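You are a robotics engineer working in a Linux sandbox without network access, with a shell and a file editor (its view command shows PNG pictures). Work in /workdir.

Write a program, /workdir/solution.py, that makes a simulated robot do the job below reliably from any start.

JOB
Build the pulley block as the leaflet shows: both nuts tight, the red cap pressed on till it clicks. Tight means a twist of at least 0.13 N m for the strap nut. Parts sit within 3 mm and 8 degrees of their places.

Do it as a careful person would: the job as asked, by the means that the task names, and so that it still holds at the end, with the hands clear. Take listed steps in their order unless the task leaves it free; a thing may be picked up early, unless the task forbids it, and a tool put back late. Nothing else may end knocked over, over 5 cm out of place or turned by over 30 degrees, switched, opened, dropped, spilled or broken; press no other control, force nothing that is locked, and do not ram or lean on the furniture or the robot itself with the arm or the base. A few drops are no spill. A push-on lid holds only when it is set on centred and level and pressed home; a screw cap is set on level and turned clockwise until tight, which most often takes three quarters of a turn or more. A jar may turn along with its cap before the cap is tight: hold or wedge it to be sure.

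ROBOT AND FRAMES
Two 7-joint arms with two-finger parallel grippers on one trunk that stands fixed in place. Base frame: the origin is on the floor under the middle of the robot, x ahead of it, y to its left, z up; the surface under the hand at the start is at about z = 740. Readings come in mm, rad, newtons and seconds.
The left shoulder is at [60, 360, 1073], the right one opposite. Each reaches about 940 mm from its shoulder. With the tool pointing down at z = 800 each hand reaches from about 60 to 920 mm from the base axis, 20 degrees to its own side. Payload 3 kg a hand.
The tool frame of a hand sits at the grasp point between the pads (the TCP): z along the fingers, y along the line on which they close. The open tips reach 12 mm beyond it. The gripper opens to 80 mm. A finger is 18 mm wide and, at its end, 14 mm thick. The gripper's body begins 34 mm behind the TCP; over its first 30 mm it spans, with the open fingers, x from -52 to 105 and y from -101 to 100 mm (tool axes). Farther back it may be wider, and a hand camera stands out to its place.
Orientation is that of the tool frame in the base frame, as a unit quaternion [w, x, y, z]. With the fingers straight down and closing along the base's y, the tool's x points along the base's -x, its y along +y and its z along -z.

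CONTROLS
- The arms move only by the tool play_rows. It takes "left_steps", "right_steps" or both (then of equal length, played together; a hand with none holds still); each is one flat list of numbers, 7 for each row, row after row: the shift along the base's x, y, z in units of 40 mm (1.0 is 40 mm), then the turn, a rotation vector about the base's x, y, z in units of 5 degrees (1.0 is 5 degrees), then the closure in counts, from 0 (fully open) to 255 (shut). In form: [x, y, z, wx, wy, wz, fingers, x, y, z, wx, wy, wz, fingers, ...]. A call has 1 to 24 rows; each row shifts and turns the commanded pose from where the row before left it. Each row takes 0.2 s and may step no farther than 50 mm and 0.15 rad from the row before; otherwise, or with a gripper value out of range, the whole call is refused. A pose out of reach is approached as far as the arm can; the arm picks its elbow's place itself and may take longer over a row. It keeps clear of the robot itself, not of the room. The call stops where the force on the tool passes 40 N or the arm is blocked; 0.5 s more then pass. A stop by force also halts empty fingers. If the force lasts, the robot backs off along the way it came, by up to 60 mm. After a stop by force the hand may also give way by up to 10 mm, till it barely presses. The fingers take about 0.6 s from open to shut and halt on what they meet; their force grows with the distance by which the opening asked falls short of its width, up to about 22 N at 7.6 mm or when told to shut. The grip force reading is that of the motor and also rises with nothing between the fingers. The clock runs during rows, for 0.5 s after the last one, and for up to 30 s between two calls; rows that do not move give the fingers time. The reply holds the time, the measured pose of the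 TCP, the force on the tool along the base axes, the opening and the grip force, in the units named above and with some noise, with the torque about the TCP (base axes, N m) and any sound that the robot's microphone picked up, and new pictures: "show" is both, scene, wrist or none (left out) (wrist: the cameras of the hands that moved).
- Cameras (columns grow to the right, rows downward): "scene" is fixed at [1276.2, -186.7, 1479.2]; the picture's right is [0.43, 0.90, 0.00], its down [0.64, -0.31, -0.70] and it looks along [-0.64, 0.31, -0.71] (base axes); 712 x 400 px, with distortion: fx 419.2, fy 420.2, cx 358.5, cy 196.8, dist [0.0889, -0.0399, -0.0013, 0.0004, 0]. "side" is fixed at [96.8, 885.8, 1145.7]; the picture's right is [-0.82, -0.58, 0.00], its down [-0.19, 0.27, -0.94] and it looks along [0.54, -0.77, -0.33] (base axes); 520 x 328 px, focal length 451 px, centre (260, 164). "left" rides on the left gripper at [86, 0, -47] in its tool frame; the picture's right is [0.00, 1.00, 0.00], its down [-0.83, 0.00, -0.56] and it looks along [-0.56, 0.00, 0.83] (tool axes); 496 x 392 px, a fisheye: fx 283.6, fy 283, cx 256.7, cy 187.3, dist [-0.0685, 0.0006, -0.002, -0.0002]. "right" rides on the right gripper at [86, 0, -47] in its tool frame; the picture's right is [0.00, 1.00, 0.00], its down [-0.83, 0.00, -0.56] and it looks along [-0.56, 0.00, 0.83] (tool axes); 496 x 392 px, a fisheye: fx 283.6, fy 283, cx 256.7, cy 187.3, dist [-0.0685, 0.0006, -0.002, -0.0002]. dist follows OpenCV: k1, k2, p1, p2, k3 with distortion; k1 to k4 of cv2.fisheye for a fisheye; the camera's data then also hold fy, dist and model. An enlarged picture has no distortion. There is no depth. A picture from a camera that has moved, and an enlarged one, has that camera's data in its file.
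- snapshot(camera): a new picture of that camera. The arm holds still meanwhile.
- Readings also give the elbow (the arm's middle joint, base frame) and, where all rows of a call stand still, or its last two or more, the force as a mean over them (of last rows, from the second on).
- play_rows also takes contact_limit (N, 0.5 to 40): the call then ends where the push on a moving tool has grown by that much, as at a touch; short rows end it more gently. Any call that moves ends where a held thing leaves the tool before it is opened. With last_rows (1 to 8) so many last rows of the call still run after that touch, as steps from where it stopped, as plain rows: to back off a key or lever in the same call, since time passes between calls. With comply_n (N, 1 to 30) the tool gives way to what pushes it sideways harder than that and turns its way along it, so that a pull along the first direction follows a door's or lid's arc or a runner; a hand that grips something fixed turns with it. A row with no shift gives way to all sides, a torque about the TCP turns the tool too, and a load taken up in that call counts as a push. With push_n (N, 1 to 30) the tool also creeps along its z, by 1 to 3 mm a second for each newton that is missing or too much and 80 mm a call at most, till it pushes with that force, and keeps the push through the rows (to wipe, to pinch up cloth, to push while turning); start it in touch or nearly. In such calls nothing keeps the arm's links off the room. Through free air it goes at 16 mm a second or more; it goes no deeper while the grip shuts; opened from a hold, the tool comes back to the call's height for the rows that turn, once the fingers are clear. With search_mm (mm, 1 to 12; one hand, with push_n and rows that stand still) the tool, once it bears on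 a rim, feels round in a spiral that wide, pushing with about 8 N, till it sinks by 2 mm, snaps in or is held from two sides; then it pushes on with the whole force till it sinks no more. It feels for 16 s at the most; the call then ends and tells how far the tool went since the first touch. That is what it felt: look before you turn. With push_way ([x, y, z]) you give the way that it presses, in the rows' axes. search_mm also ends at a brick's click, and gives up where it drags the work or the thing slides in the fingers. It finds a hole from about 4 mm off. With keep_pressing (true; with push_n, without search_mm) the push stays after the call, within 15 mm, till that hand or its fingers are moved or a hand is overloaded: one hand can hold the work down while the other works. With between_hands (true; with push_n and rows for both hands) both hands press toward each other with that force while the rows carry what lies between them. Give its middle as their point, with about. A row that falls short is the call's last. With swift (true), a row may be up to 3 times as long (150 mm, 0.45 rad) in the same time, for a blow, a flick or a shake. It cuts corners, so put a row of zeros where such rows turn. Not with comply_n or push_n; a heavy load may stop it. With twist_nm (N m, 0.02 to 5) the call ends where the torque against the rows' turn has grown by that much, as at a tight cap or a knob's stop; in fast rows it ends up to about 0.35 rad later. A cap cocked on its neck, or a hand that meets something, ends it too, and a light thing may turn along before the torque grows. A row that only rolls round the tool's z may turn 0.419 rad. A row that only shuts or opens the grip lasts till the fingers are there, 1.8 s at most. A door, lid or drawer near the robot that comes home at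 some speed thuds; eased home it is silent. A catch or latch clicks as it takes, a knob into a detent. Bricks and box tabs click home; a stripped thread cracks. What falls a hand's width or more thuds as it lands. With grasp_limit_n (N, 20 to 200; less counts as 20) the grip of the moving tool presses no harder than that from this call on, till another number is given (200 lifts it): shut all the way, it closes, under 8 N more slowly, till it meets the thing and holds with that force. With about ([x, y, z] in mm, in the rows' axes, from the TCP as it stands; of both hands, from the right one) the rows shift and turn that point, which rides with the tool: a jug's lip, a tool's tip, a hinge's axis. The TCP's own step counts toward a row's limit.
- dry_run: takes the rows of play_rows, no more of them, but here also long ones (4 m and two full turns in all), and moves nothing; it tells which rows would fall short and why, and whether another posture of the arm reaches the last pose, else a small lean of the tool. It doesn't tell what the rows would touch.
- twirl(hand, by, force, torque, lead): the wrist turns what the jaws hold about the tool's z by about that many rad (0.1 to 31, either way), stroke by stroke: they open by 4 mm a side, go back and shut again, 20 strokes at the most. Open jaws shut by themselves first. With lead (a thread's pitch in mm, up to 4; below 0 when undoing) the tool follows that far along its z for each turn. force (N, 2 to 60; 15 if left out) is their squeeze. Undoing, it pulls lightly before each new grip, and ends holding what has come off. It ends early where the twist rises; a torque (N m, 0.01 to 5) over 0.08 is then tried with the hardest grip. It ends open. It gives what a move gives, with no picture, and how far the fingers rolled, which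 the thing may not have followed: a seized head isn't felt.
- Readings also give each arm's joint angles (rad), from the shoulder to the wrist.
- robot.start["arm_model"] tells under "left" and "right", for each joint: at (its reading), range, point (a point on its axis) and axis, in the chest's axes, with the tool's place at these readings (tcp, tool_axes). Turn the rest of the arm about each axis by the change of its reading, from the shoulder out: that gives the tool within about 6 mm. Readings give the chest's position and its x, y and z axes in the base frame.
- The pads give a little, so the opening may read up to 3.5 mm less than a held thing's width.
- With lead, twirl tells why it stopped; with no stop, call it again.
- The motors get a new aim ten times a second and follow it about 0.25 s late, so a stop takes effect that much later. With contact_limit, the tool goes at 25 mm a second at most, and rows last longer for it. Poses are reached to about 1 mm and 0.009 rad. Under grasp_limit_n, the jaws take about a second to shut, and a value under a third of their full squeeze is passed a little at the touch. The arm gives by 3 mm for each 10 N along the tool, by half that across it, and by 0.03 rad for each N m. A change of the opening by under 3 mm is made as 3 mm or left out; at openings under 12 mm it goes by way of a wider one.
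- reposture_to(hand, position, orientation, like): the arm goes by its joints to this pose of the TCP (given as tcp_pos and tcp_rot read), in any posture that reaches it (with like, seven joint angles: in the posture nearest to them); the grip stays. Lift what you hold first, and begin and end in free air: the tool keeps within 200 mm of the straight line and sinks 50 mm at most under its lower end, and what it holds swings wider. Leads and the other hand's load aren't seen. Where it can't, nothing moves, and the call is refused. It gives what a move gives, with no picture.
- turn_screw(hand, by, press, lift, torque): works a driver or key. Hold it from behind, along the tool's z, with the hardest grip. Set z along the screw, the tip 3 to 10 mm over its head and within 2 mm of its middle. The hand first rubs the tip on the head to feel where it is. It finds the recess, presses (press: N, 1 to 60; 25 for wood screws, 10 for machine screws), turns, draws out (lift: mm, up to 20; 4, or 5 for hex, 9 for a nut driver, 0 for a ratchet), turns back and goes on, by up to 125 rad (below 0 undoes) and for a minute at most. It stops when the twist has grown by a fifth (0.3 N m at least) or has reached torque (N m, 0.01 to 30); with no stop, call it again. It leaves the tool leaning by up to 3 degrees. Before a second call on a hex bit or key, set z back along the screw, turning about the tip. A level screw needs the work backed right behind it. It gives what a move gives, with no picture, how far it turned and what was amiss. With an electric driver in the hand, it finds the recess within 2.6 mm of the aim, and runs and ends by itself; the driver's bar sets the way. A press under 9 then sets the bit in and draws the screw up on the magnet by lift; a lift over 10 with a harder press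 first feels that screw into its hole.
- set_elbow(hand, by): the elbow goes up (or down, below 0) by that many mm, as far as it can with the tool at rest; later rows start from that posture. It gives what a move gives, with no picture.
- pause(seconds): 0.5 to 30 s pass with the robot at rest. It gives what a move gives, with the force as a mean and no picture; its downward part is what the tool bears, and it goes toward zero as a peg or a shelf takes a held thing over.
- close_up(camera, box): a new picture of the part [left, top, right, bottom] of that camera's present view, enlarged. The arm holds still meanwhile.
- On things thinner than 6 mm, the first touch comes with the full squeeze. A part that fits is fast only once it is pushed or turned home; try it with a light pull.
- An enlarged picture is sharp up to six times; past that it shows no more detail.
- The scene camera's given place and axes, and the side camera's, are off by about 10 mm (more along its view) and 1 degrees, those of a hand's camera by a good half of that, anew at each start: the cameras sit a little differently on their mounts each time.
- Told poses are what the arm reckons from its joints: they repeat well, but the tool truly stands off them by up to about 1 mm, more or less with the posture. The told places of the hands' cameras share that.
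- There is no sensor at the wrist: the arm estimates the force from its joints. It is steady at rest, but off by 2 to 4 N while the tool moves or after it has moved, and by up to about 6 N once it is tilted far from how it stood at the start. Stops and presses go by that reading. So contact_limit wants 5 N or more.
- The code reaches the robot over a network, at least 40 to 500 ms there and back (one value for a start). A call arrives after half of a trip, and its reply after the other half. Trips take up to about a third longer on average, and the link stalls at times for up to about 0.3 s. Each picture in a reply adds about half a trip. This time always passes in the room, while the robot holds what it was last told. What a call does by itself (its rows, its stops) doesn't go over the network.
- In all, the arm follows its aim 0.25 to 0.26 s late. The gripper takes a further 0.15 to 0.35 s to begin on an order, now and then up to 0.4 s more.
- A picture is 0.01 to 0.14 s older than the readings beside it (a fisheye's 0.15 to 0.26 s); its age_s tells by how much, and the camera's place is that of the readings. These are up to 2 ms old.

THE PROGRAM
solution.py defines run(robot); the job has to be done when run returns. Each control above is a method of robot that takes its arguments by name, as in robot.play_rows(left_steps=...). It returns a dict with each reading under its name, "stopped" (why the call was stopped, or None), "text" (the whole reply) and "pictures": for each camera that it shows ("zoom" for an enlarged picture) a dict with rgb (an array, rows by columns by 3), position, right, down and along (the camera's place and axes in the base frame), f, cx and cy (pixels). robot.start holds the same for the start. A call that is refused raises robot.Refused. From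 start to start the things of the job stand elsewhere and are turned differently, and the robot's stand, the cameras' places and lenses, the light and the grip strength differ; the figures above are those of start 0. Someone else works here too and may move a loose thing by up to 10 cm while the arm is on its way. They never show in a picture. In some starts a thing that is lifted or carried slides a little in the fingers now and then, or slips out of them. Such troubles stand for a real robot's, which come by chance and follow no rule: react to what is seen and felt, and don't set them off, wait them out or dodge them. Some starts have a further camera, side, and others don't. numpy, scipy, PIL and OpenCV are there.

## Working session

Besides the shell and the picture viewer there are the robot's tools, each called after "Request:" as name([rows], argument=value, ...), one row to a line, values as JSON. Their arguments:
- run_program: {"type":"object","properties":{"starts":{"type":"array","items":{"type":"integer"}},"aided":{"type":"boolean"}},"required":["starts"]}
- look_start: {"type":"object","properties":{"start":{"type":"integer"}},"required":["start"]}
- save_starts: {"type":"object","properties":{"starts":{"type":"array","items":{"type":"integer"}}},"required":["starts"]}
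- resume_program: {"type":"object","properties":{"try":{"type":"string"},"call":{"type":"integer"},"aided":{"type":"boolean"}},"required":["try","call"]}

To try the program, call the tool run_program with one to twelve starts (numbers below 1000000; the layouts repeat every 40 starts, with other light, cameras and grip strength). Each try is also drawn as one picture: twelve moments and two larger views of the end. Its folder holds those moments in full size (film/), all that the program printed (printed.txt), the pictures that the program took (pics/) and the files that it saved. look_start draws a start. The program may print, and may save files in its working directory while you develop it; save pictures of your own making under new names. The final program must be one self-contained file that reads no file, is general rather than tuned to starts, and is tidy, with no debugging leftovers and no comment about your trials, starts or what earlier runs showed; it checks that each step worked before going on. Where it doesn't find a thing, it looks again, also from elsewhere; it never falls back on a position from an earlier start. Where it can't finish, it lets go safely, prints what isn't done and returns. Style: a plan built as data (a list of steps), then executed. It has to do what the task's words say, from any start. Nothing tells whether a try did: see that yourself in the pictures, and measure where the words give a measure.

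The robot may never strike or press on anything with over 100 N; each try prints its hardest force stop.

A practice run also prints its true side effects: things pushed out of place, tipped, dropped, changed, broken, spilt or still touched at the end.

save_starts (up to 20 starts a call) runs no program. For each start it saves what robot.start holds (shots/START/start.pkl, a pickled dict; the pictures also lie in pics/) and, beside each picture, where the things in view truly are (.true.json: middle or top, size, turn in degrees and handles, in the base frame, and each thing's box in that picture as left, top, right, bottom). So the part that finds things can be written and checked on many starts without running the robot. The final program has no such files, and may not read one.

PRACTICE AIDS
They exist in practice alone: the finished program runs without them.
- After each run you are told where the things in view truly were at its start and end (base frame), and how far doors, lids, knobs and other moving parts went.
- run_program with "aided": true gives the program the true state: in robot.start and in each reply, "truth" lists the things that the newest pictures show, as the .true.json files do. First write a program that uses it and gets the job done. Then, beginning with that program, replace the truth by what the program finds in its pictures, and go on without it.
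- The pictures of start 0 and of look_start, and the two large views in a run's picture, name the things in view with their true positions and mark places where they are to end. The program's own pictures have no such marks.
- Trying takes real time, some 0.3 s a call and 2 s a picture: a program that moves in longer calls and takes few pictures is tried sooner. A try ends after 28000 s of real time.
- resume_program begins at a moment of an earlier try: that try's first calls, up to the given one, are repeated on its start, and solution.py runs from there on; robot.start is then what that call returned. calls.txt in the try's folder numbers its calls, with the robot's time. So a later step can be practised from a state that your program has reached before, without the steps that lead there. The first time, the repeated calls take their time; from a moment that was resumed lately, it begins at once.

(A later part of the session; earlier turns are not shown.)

```bash
cd /workdir; ls -R runs/004_start0; cat runs/004_start0/calls.txt; head -60 runs/004_start0/printed.txt
```

```text
runs/004_start0:
calls.txt
film
film.png
pics
printed.txt
solution.py

runs/004_start0/film:
00_0s.png
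01_0s.png
02_0s.png
03_5s.png
04_5s.png
05_5s.png
06_5s.png
07_5s.png
08_5s.png
09_7s.png
10_7s.png
11_7s.png

runs/004_start0/pics:
000_left.json
000_left.png
000_right.json
000_right.png
000_scene.json
000_scene.png
000_side.json
000_side.png
001_zoom.json
001_zoom.png
003_left.json
003_left.png
004_zoom.json
004_zoom.png
005_zoom.json
005_zoom.png
007_zoom.json
007_zoom.png
008_zoom.json
008_zoom.png
009_zoom.json
009_zoom.png
1 0.2 s close_up
2 1.7 s play_rows
3 4.4 s play_rows
4 4.8 s close_up
5 5.2 s close_up
6 5.5 s close_up
7 5.9 s close_up
8 6.3 s close_up
time_s: 1.7
left_tcp_pos: [489.4, 350.9, 1003.3]
left_tcp_rot: [0.001, -0.001, 1.0, -0.002]
left_force: [0.9, 0.7, 0.2]
left_moment: [-0.02, 0.02, 0.09]
left_width: 80.1
left_grip_force: 0.2
left_joint angles: [0.024, -0.265, -0.005, 2.55, 0.002, 0.853, 0.021]
left_elbow: [57.0, 360.0, 1400.0]
right_tcp_pos: [539.3, -250.1, 1009.3]
right_tcp_rot: [0.0, -0.001, 1.0, 0.001]
right_force: [0.2, 0.1, 0.6]
right_moment: [-0.1, -0.16, -0.17]
right_width: 80.1
right_grip_force: 0.1
right_joint angles: [0.255, -0.089, -0.03, 2.344, 0.0, 0.887, 0.222]
right_elbow: [113.0, -349.0, 1395.0]
right joints allow a turn about the tool's z of: [1.745, -3.84]
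chest position: [0.1, 0.2, 1073.0]
chest axes: [[1.0, -0.0001, 0.0], [0.0001, 1.0, -0.0003], [0.0, 0.0003, 1.0]]
time_s: 4.4
left_tcp_pos: [759.9, 99.2, 1020.3]
left_tcp_rot: [0.13, 0.0, 0.992, 0.003]
left_force: [0.3, -2.3, 1.8]
left_moment: [0.35, -0.03, 0.05]
left_width: 80.1
left_grip_force: 0.0
left_joint angles: [0.276, 0.543, 0.122, 1.503, -0.211, 0.869, 0.492]
left_elbow: [282.0, 286.9, 1300.8]
right_tcp_pos: [539.6, -250.0, 1010.2]
right_tcp_rot: [0.0, -0.001, 1.0, 0.0]
right_force: [0.6, -0.6, 2.2]
right_moment: [-0.02, -0.17, 0.09]
right_width: 80.1
right_grip_force: 0.0
right_joint angles: [0.255, -0.089, -0.028, 2.342, -0.003, 0.888, 0.227]
right_elbow: [113.0, -349.0, 1395.0]
left joints allow a turn about the tool's z of: [4.363, -1.745]
chest position: [-0.1, 0.1, 1073.0]
chest axes: [[1.0, 0.0, 0.0002], [0.0, 1.0, -0.0001], [-0.0002, 0.0001, 1.0]]
1.04 times; it has an f, cx and cy of its own
{'position': array([ 664.7,   99.6, 1044.9]), 'right': array([-5.0e-04,  1.0e+00,  4.6e-03]), 'down': array([ 0.6534, -0.0032,  0.757 ]), 'along': array([ 0.757 ,  0.0034, -0.6534]), 'f': 295.2, 'cx': 264.1, 'cy': 129.6, 'age_s': 0.207, 'rgb': (496, 496, 3)}
4.19 times; it has an f, cx and cy of its own
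{'position': array([ 664.7,   99.8, 1044.9]), 'right': array([-6.0e-04,  1.0e+00,  4.2e-03]), 'down': array([ 0.6532, -0.0028,  0.7571]), 'along': array([ 0.7571,  0.0032, -0.6532]), 'f': 1188.9, 'cx': 481.9, 'cy': 212.2, 'age_s': 0.212, 'rgb': (496, 496, 3)}
4.21 times; it has an f, cx and cy of its own
{'position': array([ 664.7,   99.9, 1044.9]), 'right': array([-5.0e-04,  1.0e+00,  4.2e-03]), 'down': array([ 0.6532, -0.0028,  0.7572]), 'along': array([ 0.7572,  0.0032, -0.6531]), 'f': 1194.5, 'cx': 28.3, 'cy': 212.3, 'age_s': 0.204, 'rgb': (496, 496, 3)}
3.83 times; it has an f, cx and cy of its own
{'position': array([ 664.7,   99.8, 1045. ]), 'right': array([-5.0e-04,  1.0e+00,  4.2e-03]), 'down': array([ 0.6531, -0.0028,  0.7572]), 'along': array([ 0.7572,  0.0031, -0.6531]), 'f': 1084.9, 'cx': 482.0, 'cy': -135.0, 'age_s': 0.216, 'rgb': (496, 496, 3)}
3.85 times; it has an f, cx and cy of its own
{'position': array([ 664.7,   99.8, 1044.9]), 'right': array([-5.0e-04,  1.0e+00,  4.2e-03]), 'down': array([ 0.6532, -0.0028,  0.7572]), 'along': array([ 0.7572,  0.0032, -0.6532]), 'f': 1093.1, 'cx': 28.0, 'cy': -136.8, 'age_s': 0.204, 'rgb': (496, 496, 3)}
```

View /workdir/runs/004_start0/film.png

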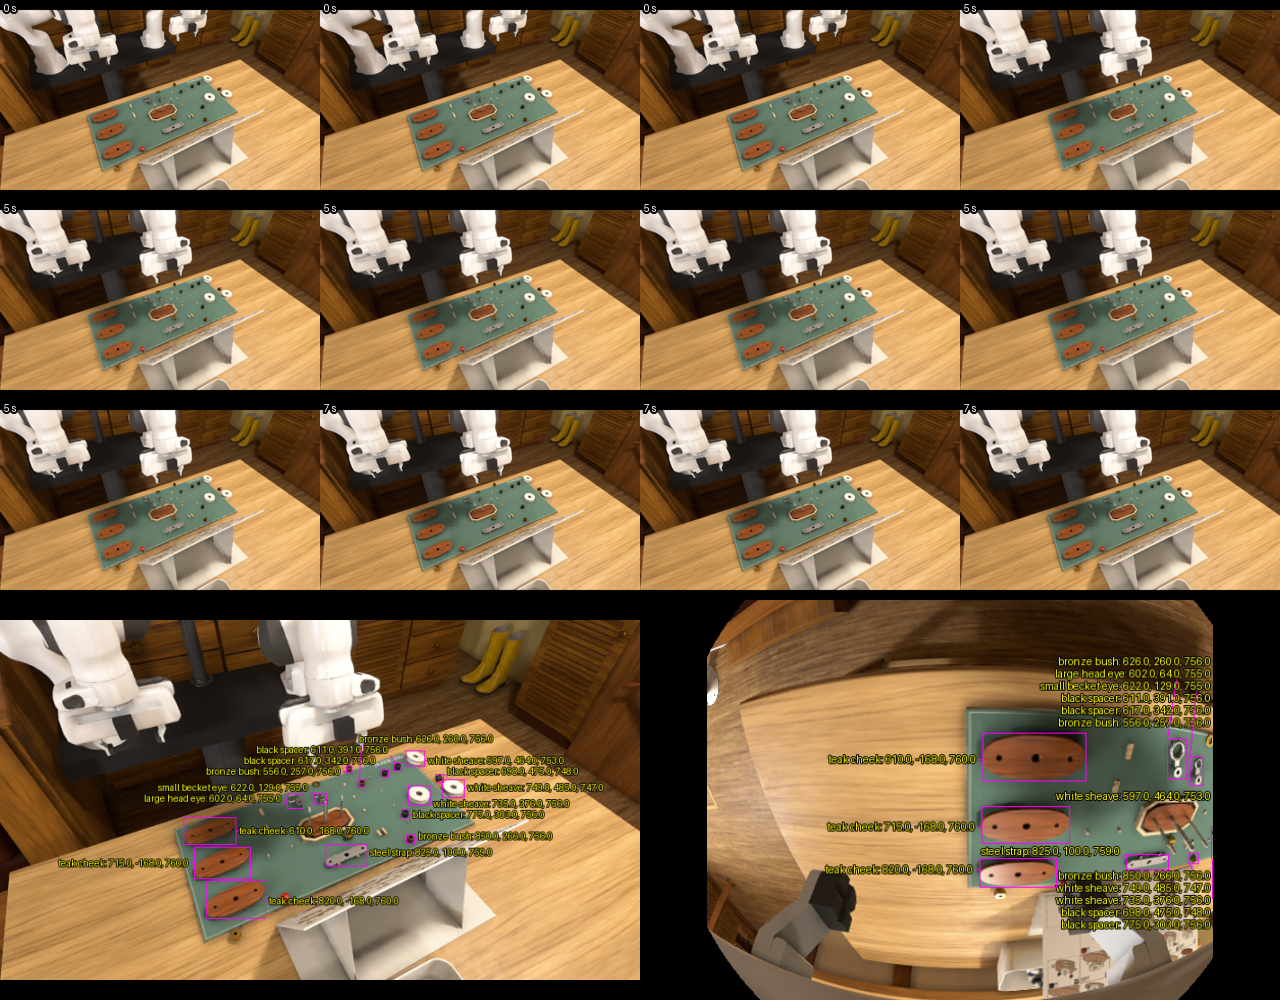

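```bash
cd /workdir; cat > mont.py <<'EOF'
import sys
from PIL import Image, ImageDraw
def mont(files,out,cols=3,scale=1,rot=0):
    ims=[Image.open(f).convert('RGB') for f in files]
    if rot: ims=[i.rotate(rot,expand=True) for i in ims]
    if scale!=1: ims=[i.resize((int(i.width*scale),int(i.height*scale)),Image.LANCZOS) for i in ims]
    w=max(i.width for i in ims);h=max(i.height for i in ims)
    W=Image.new('RGB',(w*cols,h*((len(ims)+cols-1)//cols)))
    for k,i in enumerate(ims):
        ImageDraw.Draw(i).text((3,3),files[k].split('/')[-1],fill=(255,255,0))
        W.paste(i,(w*(k%cols),h*(k//cols)))
    W.save(out)
if __name__=='__main__':
    mont(sys.argv[5:],sys.argv[1],int(sys.argv[2]),float(sys.argv[3]),int(sys.argv[4]))
EOF
P=runs/004_start0/pics; python3 mont.py /tmp/a.png 3 1 180 $P/003_left.png $P/009_zoom.png $P/008_zoom.png $P/004_zoom.png $P/007_zoom.png $P/005_zoom.png
```

```text
(no output)
```

View /tmp/a.png

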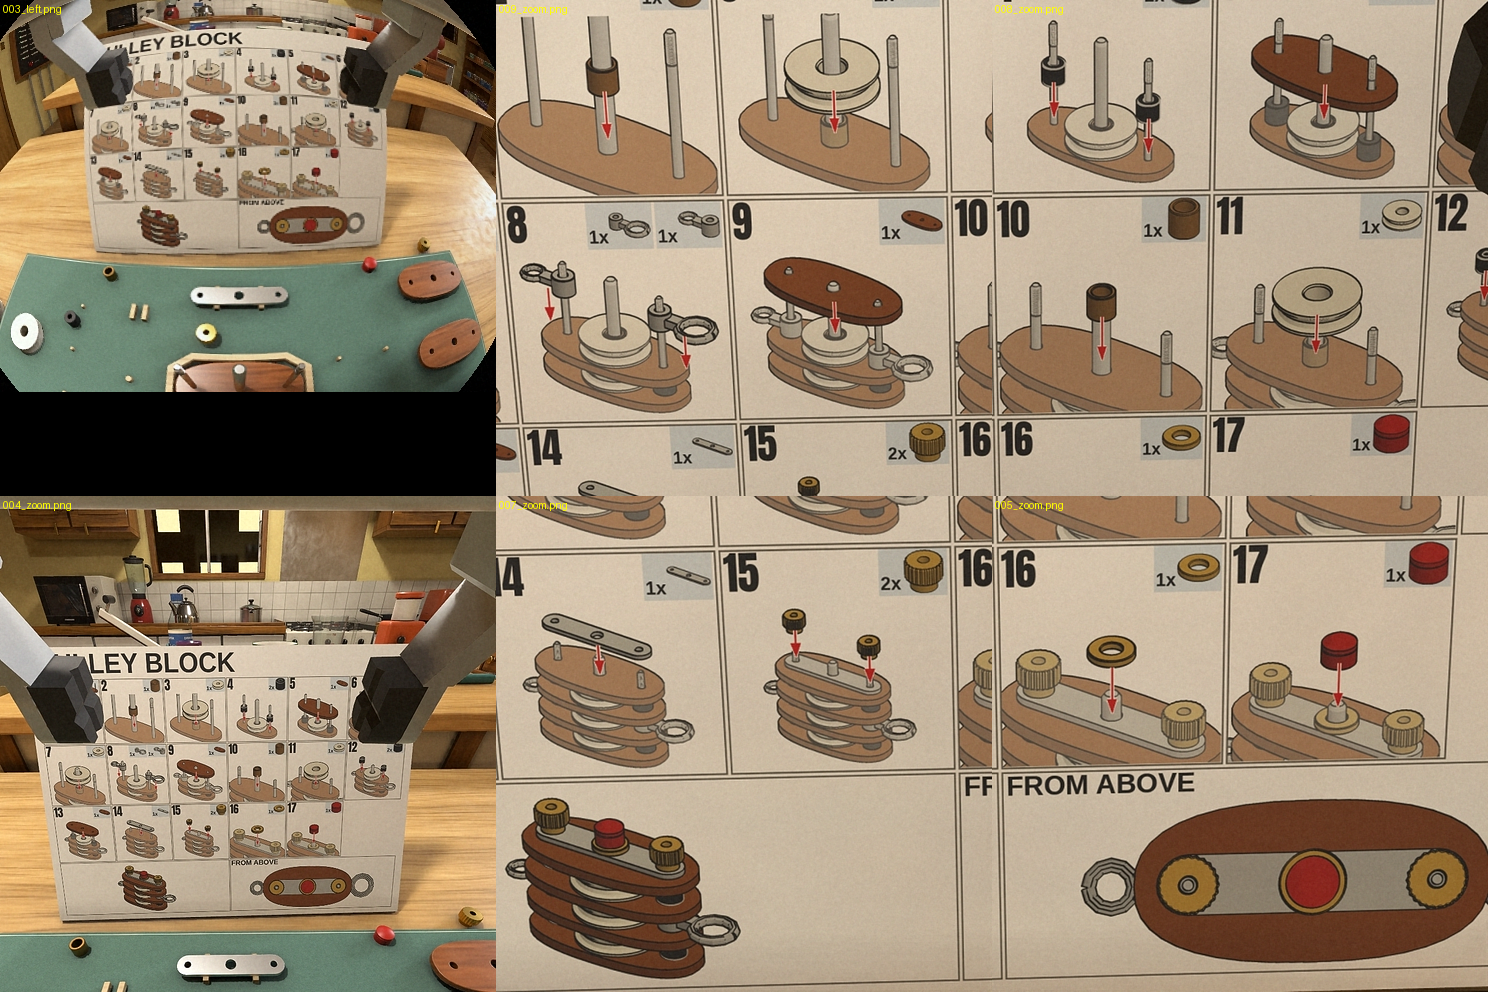

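View /workdir/runs/004_start0/pics/001_zoom.png

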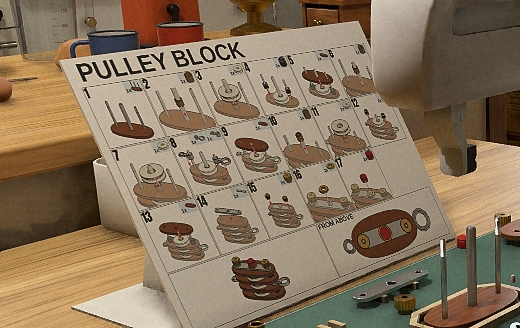

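```bash
cd /workdir; cat > truth.py <<'EOF'
import json,glob
import numpy as np
def truth(s):
    T={}
    for f in glob.glob(f'/workdir/shots/{s}/pics/*.true.json'):
        for t in json.load(open(f))['things']:
            T[(t['name'],tuple(t['centre']))]=t
    return [T[k] for k in sorted(T)]
EOF
python3 -c "
from truth import *
import collections,os
for s in range(40):
    T=truth(s)
    st=[t for t in T if t['name']=='steel strap'][0]
    odd=[(t['name'].split()[-1],t['centre'],t['tilt']) for t in T if (t['tilt']>0 and not 'eye' in t['name']) or ('eye' in t['name'] and t['tilt'] not in (6,11,12))]
    names=collections.Counter(t['name'].split()[-1] for t in T)
    print(s,len(T),os.path.exists(f'shots/{s}/pics/000_side.png'),st['centre'],st['yaw'],odd, [n for n in names if n not in ('spacer','bush','eye','strap','cheek','sheave')])
"

```

```text
0 16 True [825.0, 100.0, 759.0] -90.0 [('spacer', [698.0, 475.0, 748.0], 90), ('sheave', [597.0, 464.0, 753.0], 13)] []
1 16 True [775.0, -50.0, 759.0] -90.0 [] []
2 16 True [725.0, 0.0, 759.0] -90.0 [] []
3 16 True [725.0, 50.0, 759.0] -90.0 [('spacer', [639.0, 428.0, 748.0], 90), ('eye', [554.0, -89.0, 756.0], 0), ('sheave', [518.0, 416.0, 753.0], 12)] []
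4 16 True [825.0, 0.0, 759.0] -90.0 [('sheave', [848.0, 367.0, 752.0], 12)] []
5 16 True [675.0, 100.0, 759.0] -90.0 [] []
6 16 True [825.0, 50.0, 759.0] -90.0 [('bush', [540.0, 269.0, 747.0], 90), ('sheave', [724.0, 404.0, 755.0], 18)] []
7 16 True [825.0, 100.0, 759.0] -90.0 [] []
8 16 True [725.0, 50.0, 759.0] -90.0 [('sheave', [672.0, 426.0, 752.0], 10)] []
9 16 True [775.0, 0.0, 759.0] -90.0 [('sheave', [772.0, 353.0, 756.0], 19)] []
10 16 True [825.0, 100.0, 759.0] -90.0 [('sheave', [758.0, 453.0, 755.0], 18)] []
11 16 True [875.0, 100.0, 759.0] -90.0 [] []
12 16 True [825.0, 50.0, 759.0] -90.0 [('eye', [623.0, -93.0, 756.0], 0), ('sheave', [825.0, 409.0, 754.0], 15)] []
13 16 True [825.0, 50.0, 759.0] -90.0 [('eye', [652.0, -87.0, 756.0], 0), ('sheave', [722.0, 422.0, 752.0], 11)] []
14 16 True [675.0, 0.0, 759.0] -90.0 [] []
15 16 True [825.0, -50.0, 759.0] -90.0 [] []
16 16 True [725.0, 100.0, 759.0] -90.0 [('bush', [441.0, 197.0, 747.0], 90)] []
17 16 True [775.0, 50.0, 759.0] -90.0 [('eye', [614.0, -101.0, 756.0], 0), ('sheave', [651.0, 413.0, 753.0], 13), ('sheave', [781.0, 407.0, 754.0], 16)] []
18 16 True [725.0, -50.0, 759.0] -90.0 [] []
19 16 True [725.0, 100.0, 759.0] -90.0 [] []
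20 16 True [775.0, 0.0, 759.0] -90.0 [('sheave', [642.0, 362.0, 753.0], 14)] []
21 16 True [775.0, 0.0, 759.0] -90.0 [('eye', [633.0, -156.0, 756.0], 0)] []
22 16 True [775.0, -50.0, 759.0] -90.0 [('spacer', [719.0, 322.0, 748.0], 90), ('bush', [837.0, 173.0, 747.0], 90)] []
23 16 True [675.0, -50.0, 759.0] -90.0 [('spacer', [491.0, 326.0, 748.0], 90), ('sheave', [697.0, 315.0, 753.0], 13)] []
24 16 True [775.0, 100.0, 759.0] -90.0 [('eye', [622.0, -21.0, 756.0], 9)] []
25 16 True [775.0, 0.0, 759.0] -90.0 [('eye', [588.0, -128.0, 755.0], 8), ('sheave', [533.0, 362.0, 753.0], 14)] []
26 16 True [725.0, 50.0, 759.0] -90.0 [('spacer', [474.0, 424.0, 748.0], 90), ('spacer', [646.0, 421.0, 748.0], 90)] []
27 16 True [775.0, 0.0, 759.0] -90.0 [('eye', [613.0, -131.0, 756.0], 3)] []
28 16 True [775.0, 100.0, 759.0] -90.0 [] []
29 16 True [775.0, -50.0, 759.0] -90.0 [] []
30 16 True [825.0, 50.0, 759.0] -90.0 [('spacer', [778.0, 415.0, 748.0], 90)] []
31 16 True [775.0, 50.0, 759.0] -90.0 [] []
32 16 True [825.0, 50.0, 759.0] -90.0 [('spacer', [724.0, 417.0, 748.0], 90), ('spacer', [815.0, 421.0, 748.0], 90)] []
33 16 True [725.0, 0.0, 759.0] -90.0 [('spacer', [599.0, 365.0, 748.0], 90), ('eye', [555.0, -141.0, 756.0], 0)] []
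34 16 True [775.0, 0.0, 759.0] -90.0 [('sheave', [623.0, 374.0, 752.0], 10)] []
35 16 True [825.0, -50.0, 759.0] -90.0 [('eye', [629.0, -178.0, 756.0], 0)] []
36 16 True [775.0, 100.0, 759.0] -90.0 [('spacer', [535.0, 460.0, 748.0], 90), ('sheave', [743.0, 459.0, 754.0], 15)] []
37 16 True [725.0, 0.0, 759.0] -90.0 [('eye', [500.0, -120.0, 756.0], 0)] []
38 16 True [825.0, 0.0, 759.0] -90.0 [('sheave', [817.0, 361.0, 754.0], 14)] []
39 16 True [775.0, -50.0, 759.0] -90.0 [] []
```

```bash
cd /workdir; cat > lib.py <<'EOF'
import numpy as np, cv2, pickle, json
from scipy.spatial.transform import Rotation as Rot
from PIL import Image
def q2R(q): return Rot.from_quat([q[1],q[2],q[3],q[0]]).as_matrix()
DOWN=np.diag([-1.,1,-1])
def rot(axis,deg):
    a=np.array({'x':[1,0,0],'y':[0,1,0],'z':[0,0,1]}[axis] if isinstance(axis,str) else axis,float)
    return Rot.from_rotvec(a/np.linalg.norm(a)*np.radians(deg)).as_matrix()
class Cam:
    def __init__(s,p):
        s.rgb=p.get('rgb'); s.pos=np.array(p['position'],float)
        M=np.array([p['right'],p['down'],p['along']],float).T
        u,_,vt=np.linalg.svd(M); s.R=u@vt
        s.f=p['f']; s.fy=p.get('fy',p['f']); s.cx=p['cx']; s.cy=p['cy']
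        s.model=p.get('model'); s.dist=np.array(p.get('dist',[]),float)
    def project(s,P):
        P=np.asarray(P,float); q=(P-s.pos)@s.R
        z=np.maximum(q[...,2],1e-6)
        x=q[...,0]/z; y=q[...,1]/z
        if s.model=='fisheye':
            r=np.hypot(q[...,0],q[...,1])+1e-12; t=np.arctan2(r,q[...,2]); k=s.dist; t2=t*t
            td=t*(1+t2*(k[0]+t2*(k[1]+t2*(k[2]+t2*k[3]))))
            x=q[...,0]/r*td; y=q[...,1]/r*td
        elif s.model=='radial':
            k1,k2,p1,p2,k3=s.dist; r2=x*x+y*y; c=1+r2*(k1+r2*(k2+r2*k3))
            x,y=x*c+2*p1*x*y+p2*(r2+2*x*x), y*c+p1*(r2+2*y*y)+2*p2*x*y
        return np.stack([s.f*x+s.cx,s.fy*y+s.cy],-1)
    def ray(s,uv):
        uv=np.asarray(uv,float); x=(uv[...,0]-s.cx)/s.f; y=(uv[...,1]-s.cy)/s.fy
        if s.model=='fisheye':
            td=np.hypot(x,y)+1e-12; t=td.copy(); k=s.dist
            for _ in range(12):
                t2=t*t; t=td/(1+t2*(k[0]+t2*(k[1]+t2*(k[2]+t2*k[3]))))
            d=np.stack([x/td*np.sin(t),y/td*np.sin(t),np.cos(t)],-1)
        else:
            if s.model=='radial':
                k1,k2,p1,p2,k3=s.dist; x0,y0=x,y
                for _ in range(12):
                    r2=x*x+y*y; c=1+r2*(k1+r2*(k2+r2*k3))
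                    x,y=(x0-2*p1*x*y-p2*(r2+2*x*x))/c,(y0-p1*(r2+2*y*y)-2*p2*x*y)/c
            d=np.stack([x,y,np.ones_like(x)],-1); d/=np.linalg.norm(d,axis=-1,keepdims=True)
        return d@s.R.T
    def on_plane(s,uv,z):
        d=s.ray(uv); return s.pos+d*((z-s.pos[2])/d[...,2])[...,None]
    def ortho(s,x0,x1,y0,y1,z,res=1.0):
        """top view as the robot sees it: up = +x, left = +y"""
        xs=np.arange(x1,x0,-res); ys=np.arange(y1,y0,-res)
        P=np.stack(np.broadcast_arrays(xs[:,None],ys[None,:],z),-1).astype(float)
        uv=s.project(P).astype(np.float32)
        return cv2.remap(s.rgb,uv[...,0],uv[...,1],cv2.INTER_CUBIC)
def loadpic(path):
    p=json.load(open(path.replace('.png','.json'))); p['rgb']=np.array(Image.open(path).convert('RGB')); return p
class Bot:
    def __init__(s,robot):
        s.robot=robot; s.r=robot.start; s.g={'left':0,'right':0}; s.pic=dict(robot.start.get('pictures') or {}); s.log=[]
    def pose(s,h): return np.array(s.r[h+'_tcp_pos'],float),q2R(s.r[h+'_tcp_rot'])
    def keep(s,r,tag=''):
        if 'left_tcp_pos' in r: s.r=r
        s.pic.update(r.get('pictures') or {})
        s.log.append((tag,r)); return r
    def brief(s,h,tag=''):
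        r=s.r; print(tag,h,'t',r['time_s'],r[h+'_tcp_pos'],r[h+'_tcp_rot'],'F',r[h+'_force'],'M',r[h+'_moment'],'w',r[h+'_width'],r[h+'_grip_force'],'stop',r['stopped'])
    def rows(s,h,rows,**kw):
        flat=[]
        for d,w,g in rows: flat+= [float(v) for v in np.r_[np.array(d)/40,np.degrees(w)/5,g]]
        r=s.robot.play_rows(**{h+'_steps':flat},**kw); return s.keep(r)
    def move(s,h,p=None,R=None,g=None,step=40,wait=0,**kw):
        p0,R0=s.pose(h)
        p=p0 if p is None else np.array(p,float); R=R0 if R is None else R
        if g is not None: s.g[h]=g
        d=p-p0; w=Rot.from_matrix(R@R0.T).as_rotvec()
        n=int(max(1,np.ceil(np.linalg.norm(d)/step),np.ceil(np.linalg.norm(w)/0.14)))
        rows=[(d/n,w/n,s.g[h])]*n+[(np.zeros(3),np.zeros(3),s.g[h])]*wait
        while len(rows)>24:
            s.rows(h,rows[:24]); rows=rows[24:]
        return s.rows(h,rows,**kw)
    def cam(s,h):
        """the hand camera at the present pose, without picture"""
        p=dict(s.robot.start['pictures'][h]) if h in (s.robot.start.get('pictures') or {}) else dict(s.pic[h])
        c=Cam(p); P,R=s.pose(h)
        c.pos=P+R@np.array([86,0,-47.]); c.R=R@np.array([[0,1,0],[-0.829,0,-0.559],[-0.559,0,0.829]]).T
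        return c
    def zoom(s,h,P,radius,tag=''):
        c=s.cam(h); uv=c.project(np.array(P,float)); r=radius/np.linalg.norm(P-c.pos)*c.f
        box=[int(max(0,uv[0]-r)),int(max(0,uv[1]-r)),int(min(495,uv[0]+r)),int(min(391,uv[1]+r))]
        rr=s.robot.close_up(camera=h,box=box); s.keep(rr,tag); return rr
    def save(s,name='log.pkl'):
        pickle.dump(s.log,open(name,'wb'))
EOF
python3 -c "
from lib import *
s=pickle.load(open('shots/0/start.pkl','rb'))
ims=[Cam(s['pictures'][k]).ortho(450,1000,-350,600,752,0.8) for k in ['scene','right','left']]
Image.fromarray(np.vstack(ims[:2])).save('/tmp/a.png')
c=Cam(s['pictures']['scene'])
for n,uv in dict(nut1=(262,350),nut2=(388,240),cap=(317,308),washer=(352,182),jig=(363,227)).items(): print(n,c.on_plane(np.array(uv,float),752))
"
```

```text
nut1 [ 896.13117576 -194.35241115  752.        ]
nut2 [774.88058712 126.7287876  752.        ]
cap [862.21102017 -76.50130184 752.        ]
washer [570.58149853 134.11092925 752.        ]
jig [716.99042098  93.41166501 752.        ]
```

View /tmp/a.png

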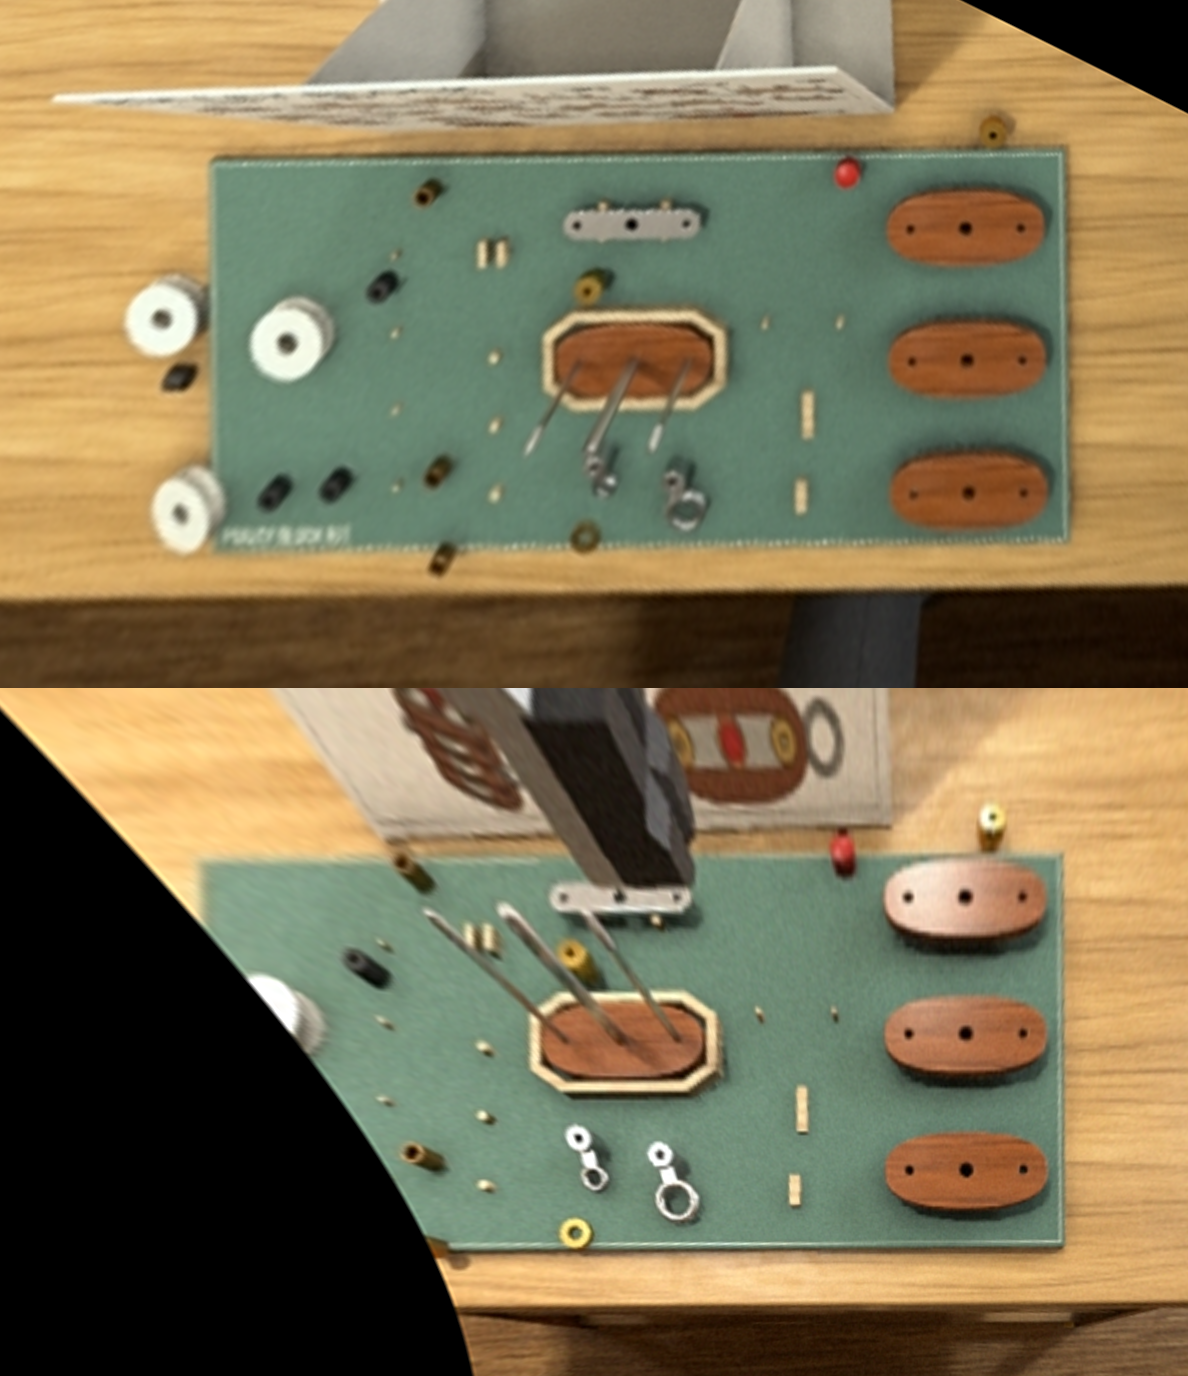

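```bash
cd /workdir; cat > solution.py <<'EOF'
import sys; sys.path.insert(0,'/workdir')
from lib import *
def run(robot):
    b=Bot(robot)
    def tr(r): print([(t['name'],t['centre']) for t in (r.get('truth') or [])] if isinstance(r.get('truth'),list) else r.get('truth'))
    b.move('left',[490,420,1010],DOWN)
    # jig
    r=b.move('right',[690,100,880],DOWN,show='wrist'); tr(r)
    tr(b.zoom('right',[715,100,800],80))
    b.zoom('right',[715,100,835],16); b.zoom('right',[715,144,835],16); b.zoom('right',[715,100,760],30)
    b.zoom('right',[772,135,755],20); b.zoom('right',[825,100,759],60)
    b.move('right',[600,100,830],DOWN,show='wrist')
    b.zoom('right',[602,64,755],40); b.zoom('right',[622,129,755],32); b.zoom('right',[568,135,750],18)
    b.move('right',[600,-80,900],DOWN)
    r=b.move('right',[840,-80,810],DOWN,show='wrist'); tr(r)
    tr(b.zoom('right',[860,-70,755],18))
    b.zoom('right',[820,-168,760],70)
    b.move('right',[870,-190,810],DOWN,show='wrist')
    tr(b.zoom('right',[897,-190,748],20))
    b.move('right',[600,-250,950],DOWN)
    b.move('left',[620,280,820],DOWN,show='wrist')
    b.zoom('left',[626,260,756],16); b.zoom('left',[617,342,756],16); b.zoom('left',[556,257,756],16)
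    b.move('left',[700,440,820],DOWN,show='wrist')
    b.zoom('left',[735,376,756],36); b.zoom('left',[698,475,748],16)
    b.move('left',[560,464,820],DOWN,show='wrist')
    b.zoom('left',[597,464,753],40)
    b.save()
EOF
```

```text
(no output)
```

Request:
run_program(starts=[0], aided=true)

```text
start 0: the program ran to its end; ended at 28 s after 28 calls; force stops 0; side effects: none; picture: runs/005_start0/film.png
truly, at the start (base frame, mm): bronze bush middle [556.0, 257.0, 756.0], turned 112.0 degrees; white sheave middle [597.0, 464.0, 753.0], turned -74.0 degrees; black spacer middle [617.0, 342.0, 756.0], turned -172.0 degrees; black spacer middle [611.0, 391.0, 756.0], turned 176.0 degrees; teak cheek middle [610.0, -168.0, 760.0], turned -90.0 degrees; bronze bush middle [850.0, 266.0, 756.0], turned 56.0 degrees; white sheave middle [749.0, 485.0, 747.0], turned -83.0 degrees; small becket eye middle [622.0, 129.0, 755.0], turned -174.0 degrees; large head eye middle [602.0, 64.0, 755.0], turned -168.0 degrees; teak cheek middle [715.0, -168.0, 760.0], turned -90.0 degrees; bronze bush middle [626.0, 260.0, 756.0], turned -99.0 degrees; white sheave middle [735.0, 376.0, 756.0], turned -105.0 degrees; black spacer middle [698.0, 475.0, 748.0], turned -3.0 degrees; black spacer middle [775.0, 303.0, 756.0], turned 47.0 degrees; teak cheek middle [820.0, -168.0, 760.0], turned -90.0 degrees; steel strap middle [825.0, 100.0, 759.0], turned -90.0 degrees
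truly, at the end (base frame, mm): bronze bush middle [556.0, 257.0, 756.0], turned 112.0 degrees; white sheave middle [597.0, 464.0, 753.0], turned -74.0 degrees; black spacer middle [617.0, 342.0, 756.0], turned -172.0 degrees; black spacer middle [611.0, 391.0, 756.0], turned 176.0 degrees; teak cheek middle [610.0, -168.0, 760.0], turned -90.0 degrees; bronze bush middle [850.0, 266.0, 756.0], turned 56.0 degrees; white sheave middle [749.0, 485.0, 747.0], turned -83.0 degrees; small becket eye middle [622.0, 129.0, 755.0], turned -174.0 degrees; large head eye middle [602.0, 64.0, 755.0], turned -168.0 degrees; teak cheek middle [715.0, -168.0, 760.0], turned -90.0 degrees; bronze bush middle [626.0, 260.0, 756.0], turned -99.0 degrees; white sheave middle [735.0, 376.0, 756.0], turned -105.0 degrees; black spacer middle [698.0, 475.0, 748.0], turned -3.0 degrees; black spacer middle [775.0, 303.0, 756.0], turned 47.0 degrees; teak cheek middle [820.0, -168.0, 760.0], turned -90.0 degrees; steel strap middle [825.0, 100.0, 759.0], turned -90.0 degrees
), ('black spacer', [611.0, 391.0, 756.0]), ('teak cheek', [610.0, -168.0, 760.0]), ('bronze bush', [850.0, 266.0, 756.0]), ('white sheave', [749.0, 485.0, 747.0]), ('small becket eye', [622.0, 129.0, 755.0]), ('large head eye', [602.0, 64.0, 755.0]), ('teak cheek', [715.0, -168.0, 760.0]), ('bronze bush', [626.0, 260.0, 756.0]), ('white sheave', [735.0, 376.0, 756.0]), ('black spacer', [698.0, 475.0, 748.0]), ('black spacer', [775.0, 303.0, 756.0]), ('teak cheek', [820.0, -168.0, 760.0]), ('steel strap', [825.0, 100.0, 759.0])]
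[('bronze bush', [556.0, 257.0, 756.0]), ('white sheave', [597.0, 464.0, 753.0]), ('black spacer', [617.0, 342.0, 756.0]), ('black spacer', [611.0, 391.0, 756.0]), ('teak cheek', [610.0, -168.0, 760.0]), ('bronze bush', [850.0, 266.0, 756.0]), ('white sheave', [749.0, 485.0, 747.0]), ('small becket eye', [622.0, 129.0, 755.0]), ('large head eye', [602.0, 64.0, 755.0]), ('teak cheek', [715.0, -168.0, 760.0]), ('bronze bush', [626.0, 260.0, 756.0]), ('white sheave', [735.0, 376.0, 756.0]), ('black spacer', [698.0, 475.0, 748.0]), ('black spacer', [775.0, 303.0, 756.0]), ('teak cheek', [820.0, -168.0, 760.0]), ('steel strap', [825.0, 100.0, 759.0])]
[('bronze bush', [556.0, 257.0, 756.0]), ('white sheave', [597.0, 464.0, 753.0]), ('black spacer', [617.0, 342.0, 756.0]), ('black spacer', [611.0, 391.0, 756.0]), ('teak cheek', [610.0, -168.0, 760.0]), ('bronze bush', [850.0, 266.0, 756.0]), ('white sheave', [749.0, 485.0, 747.0]), ('small becket eye', [622.0, 129.0, 755.0]), ('large head eye', [602.0, 64.0, 755.0]), ('teak cheek', [715.0, -168.0, 760.0]), ('bronze bush', [626.0, 260.0, 756.0]), ('white sheave', [735.0, 376.0, 756.0]), ('black spacer', [698.0, 475.0, 748.0]), ('black spacer', [775.0, 303.0, 756.0]), ('teak cheek', [820.0, -168.0, 760.0]), ('steel strap', [825.0, 100.0, 759.0])]
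[('bronze bush', [556.0, 257.0, 756.0]), ('white sheave', [597.0, 464.0, 753.0]), ('black spacer', [617.0, 342.0, 756.0]), ('black spacer', [611.0, 391.0, 756.0]), ('teak cheek', [610.0, -168.0, 760.0]), ('bronze bush', [850.0, 266.0, 756.0]), ('white sheave', [749.0, 485.0, 747.0]), ('small becket eye', [622.0, 129.0, 755.0]), ('large head eye', [602.0, 64.0, 755.0]), ('teak cheek', [715.0, -168.0, 760.0]), ('bronze bush', [626.0, 260.0, 756.0]), ('white sheave', [735.0, 376.0, 756.0]), ('black spacer', [698.0, 475.0, 748.0]), ('black spacer', [775.0, 303.0, 756.0]), ('teak cheek', [820.0, -168.0, 760.0]), ('steel strap', [825.0, 100.0, 759.0])]
```

```bash
cd /workdir; ls runs/005_start0 ; P=runs/005_start0/pics; F=($(ls $P/*.png | grep -v 000_)); python3 mont.py /tmp/a.png 4 1 180 ${F[@]:0:12};  python3 mont.py /tmp/b.png 4 1 180 ${F[@]:12:14}
```

```text
calls.txt
film
film.png
log.pkl
pics
printed.txt
solution.py
```

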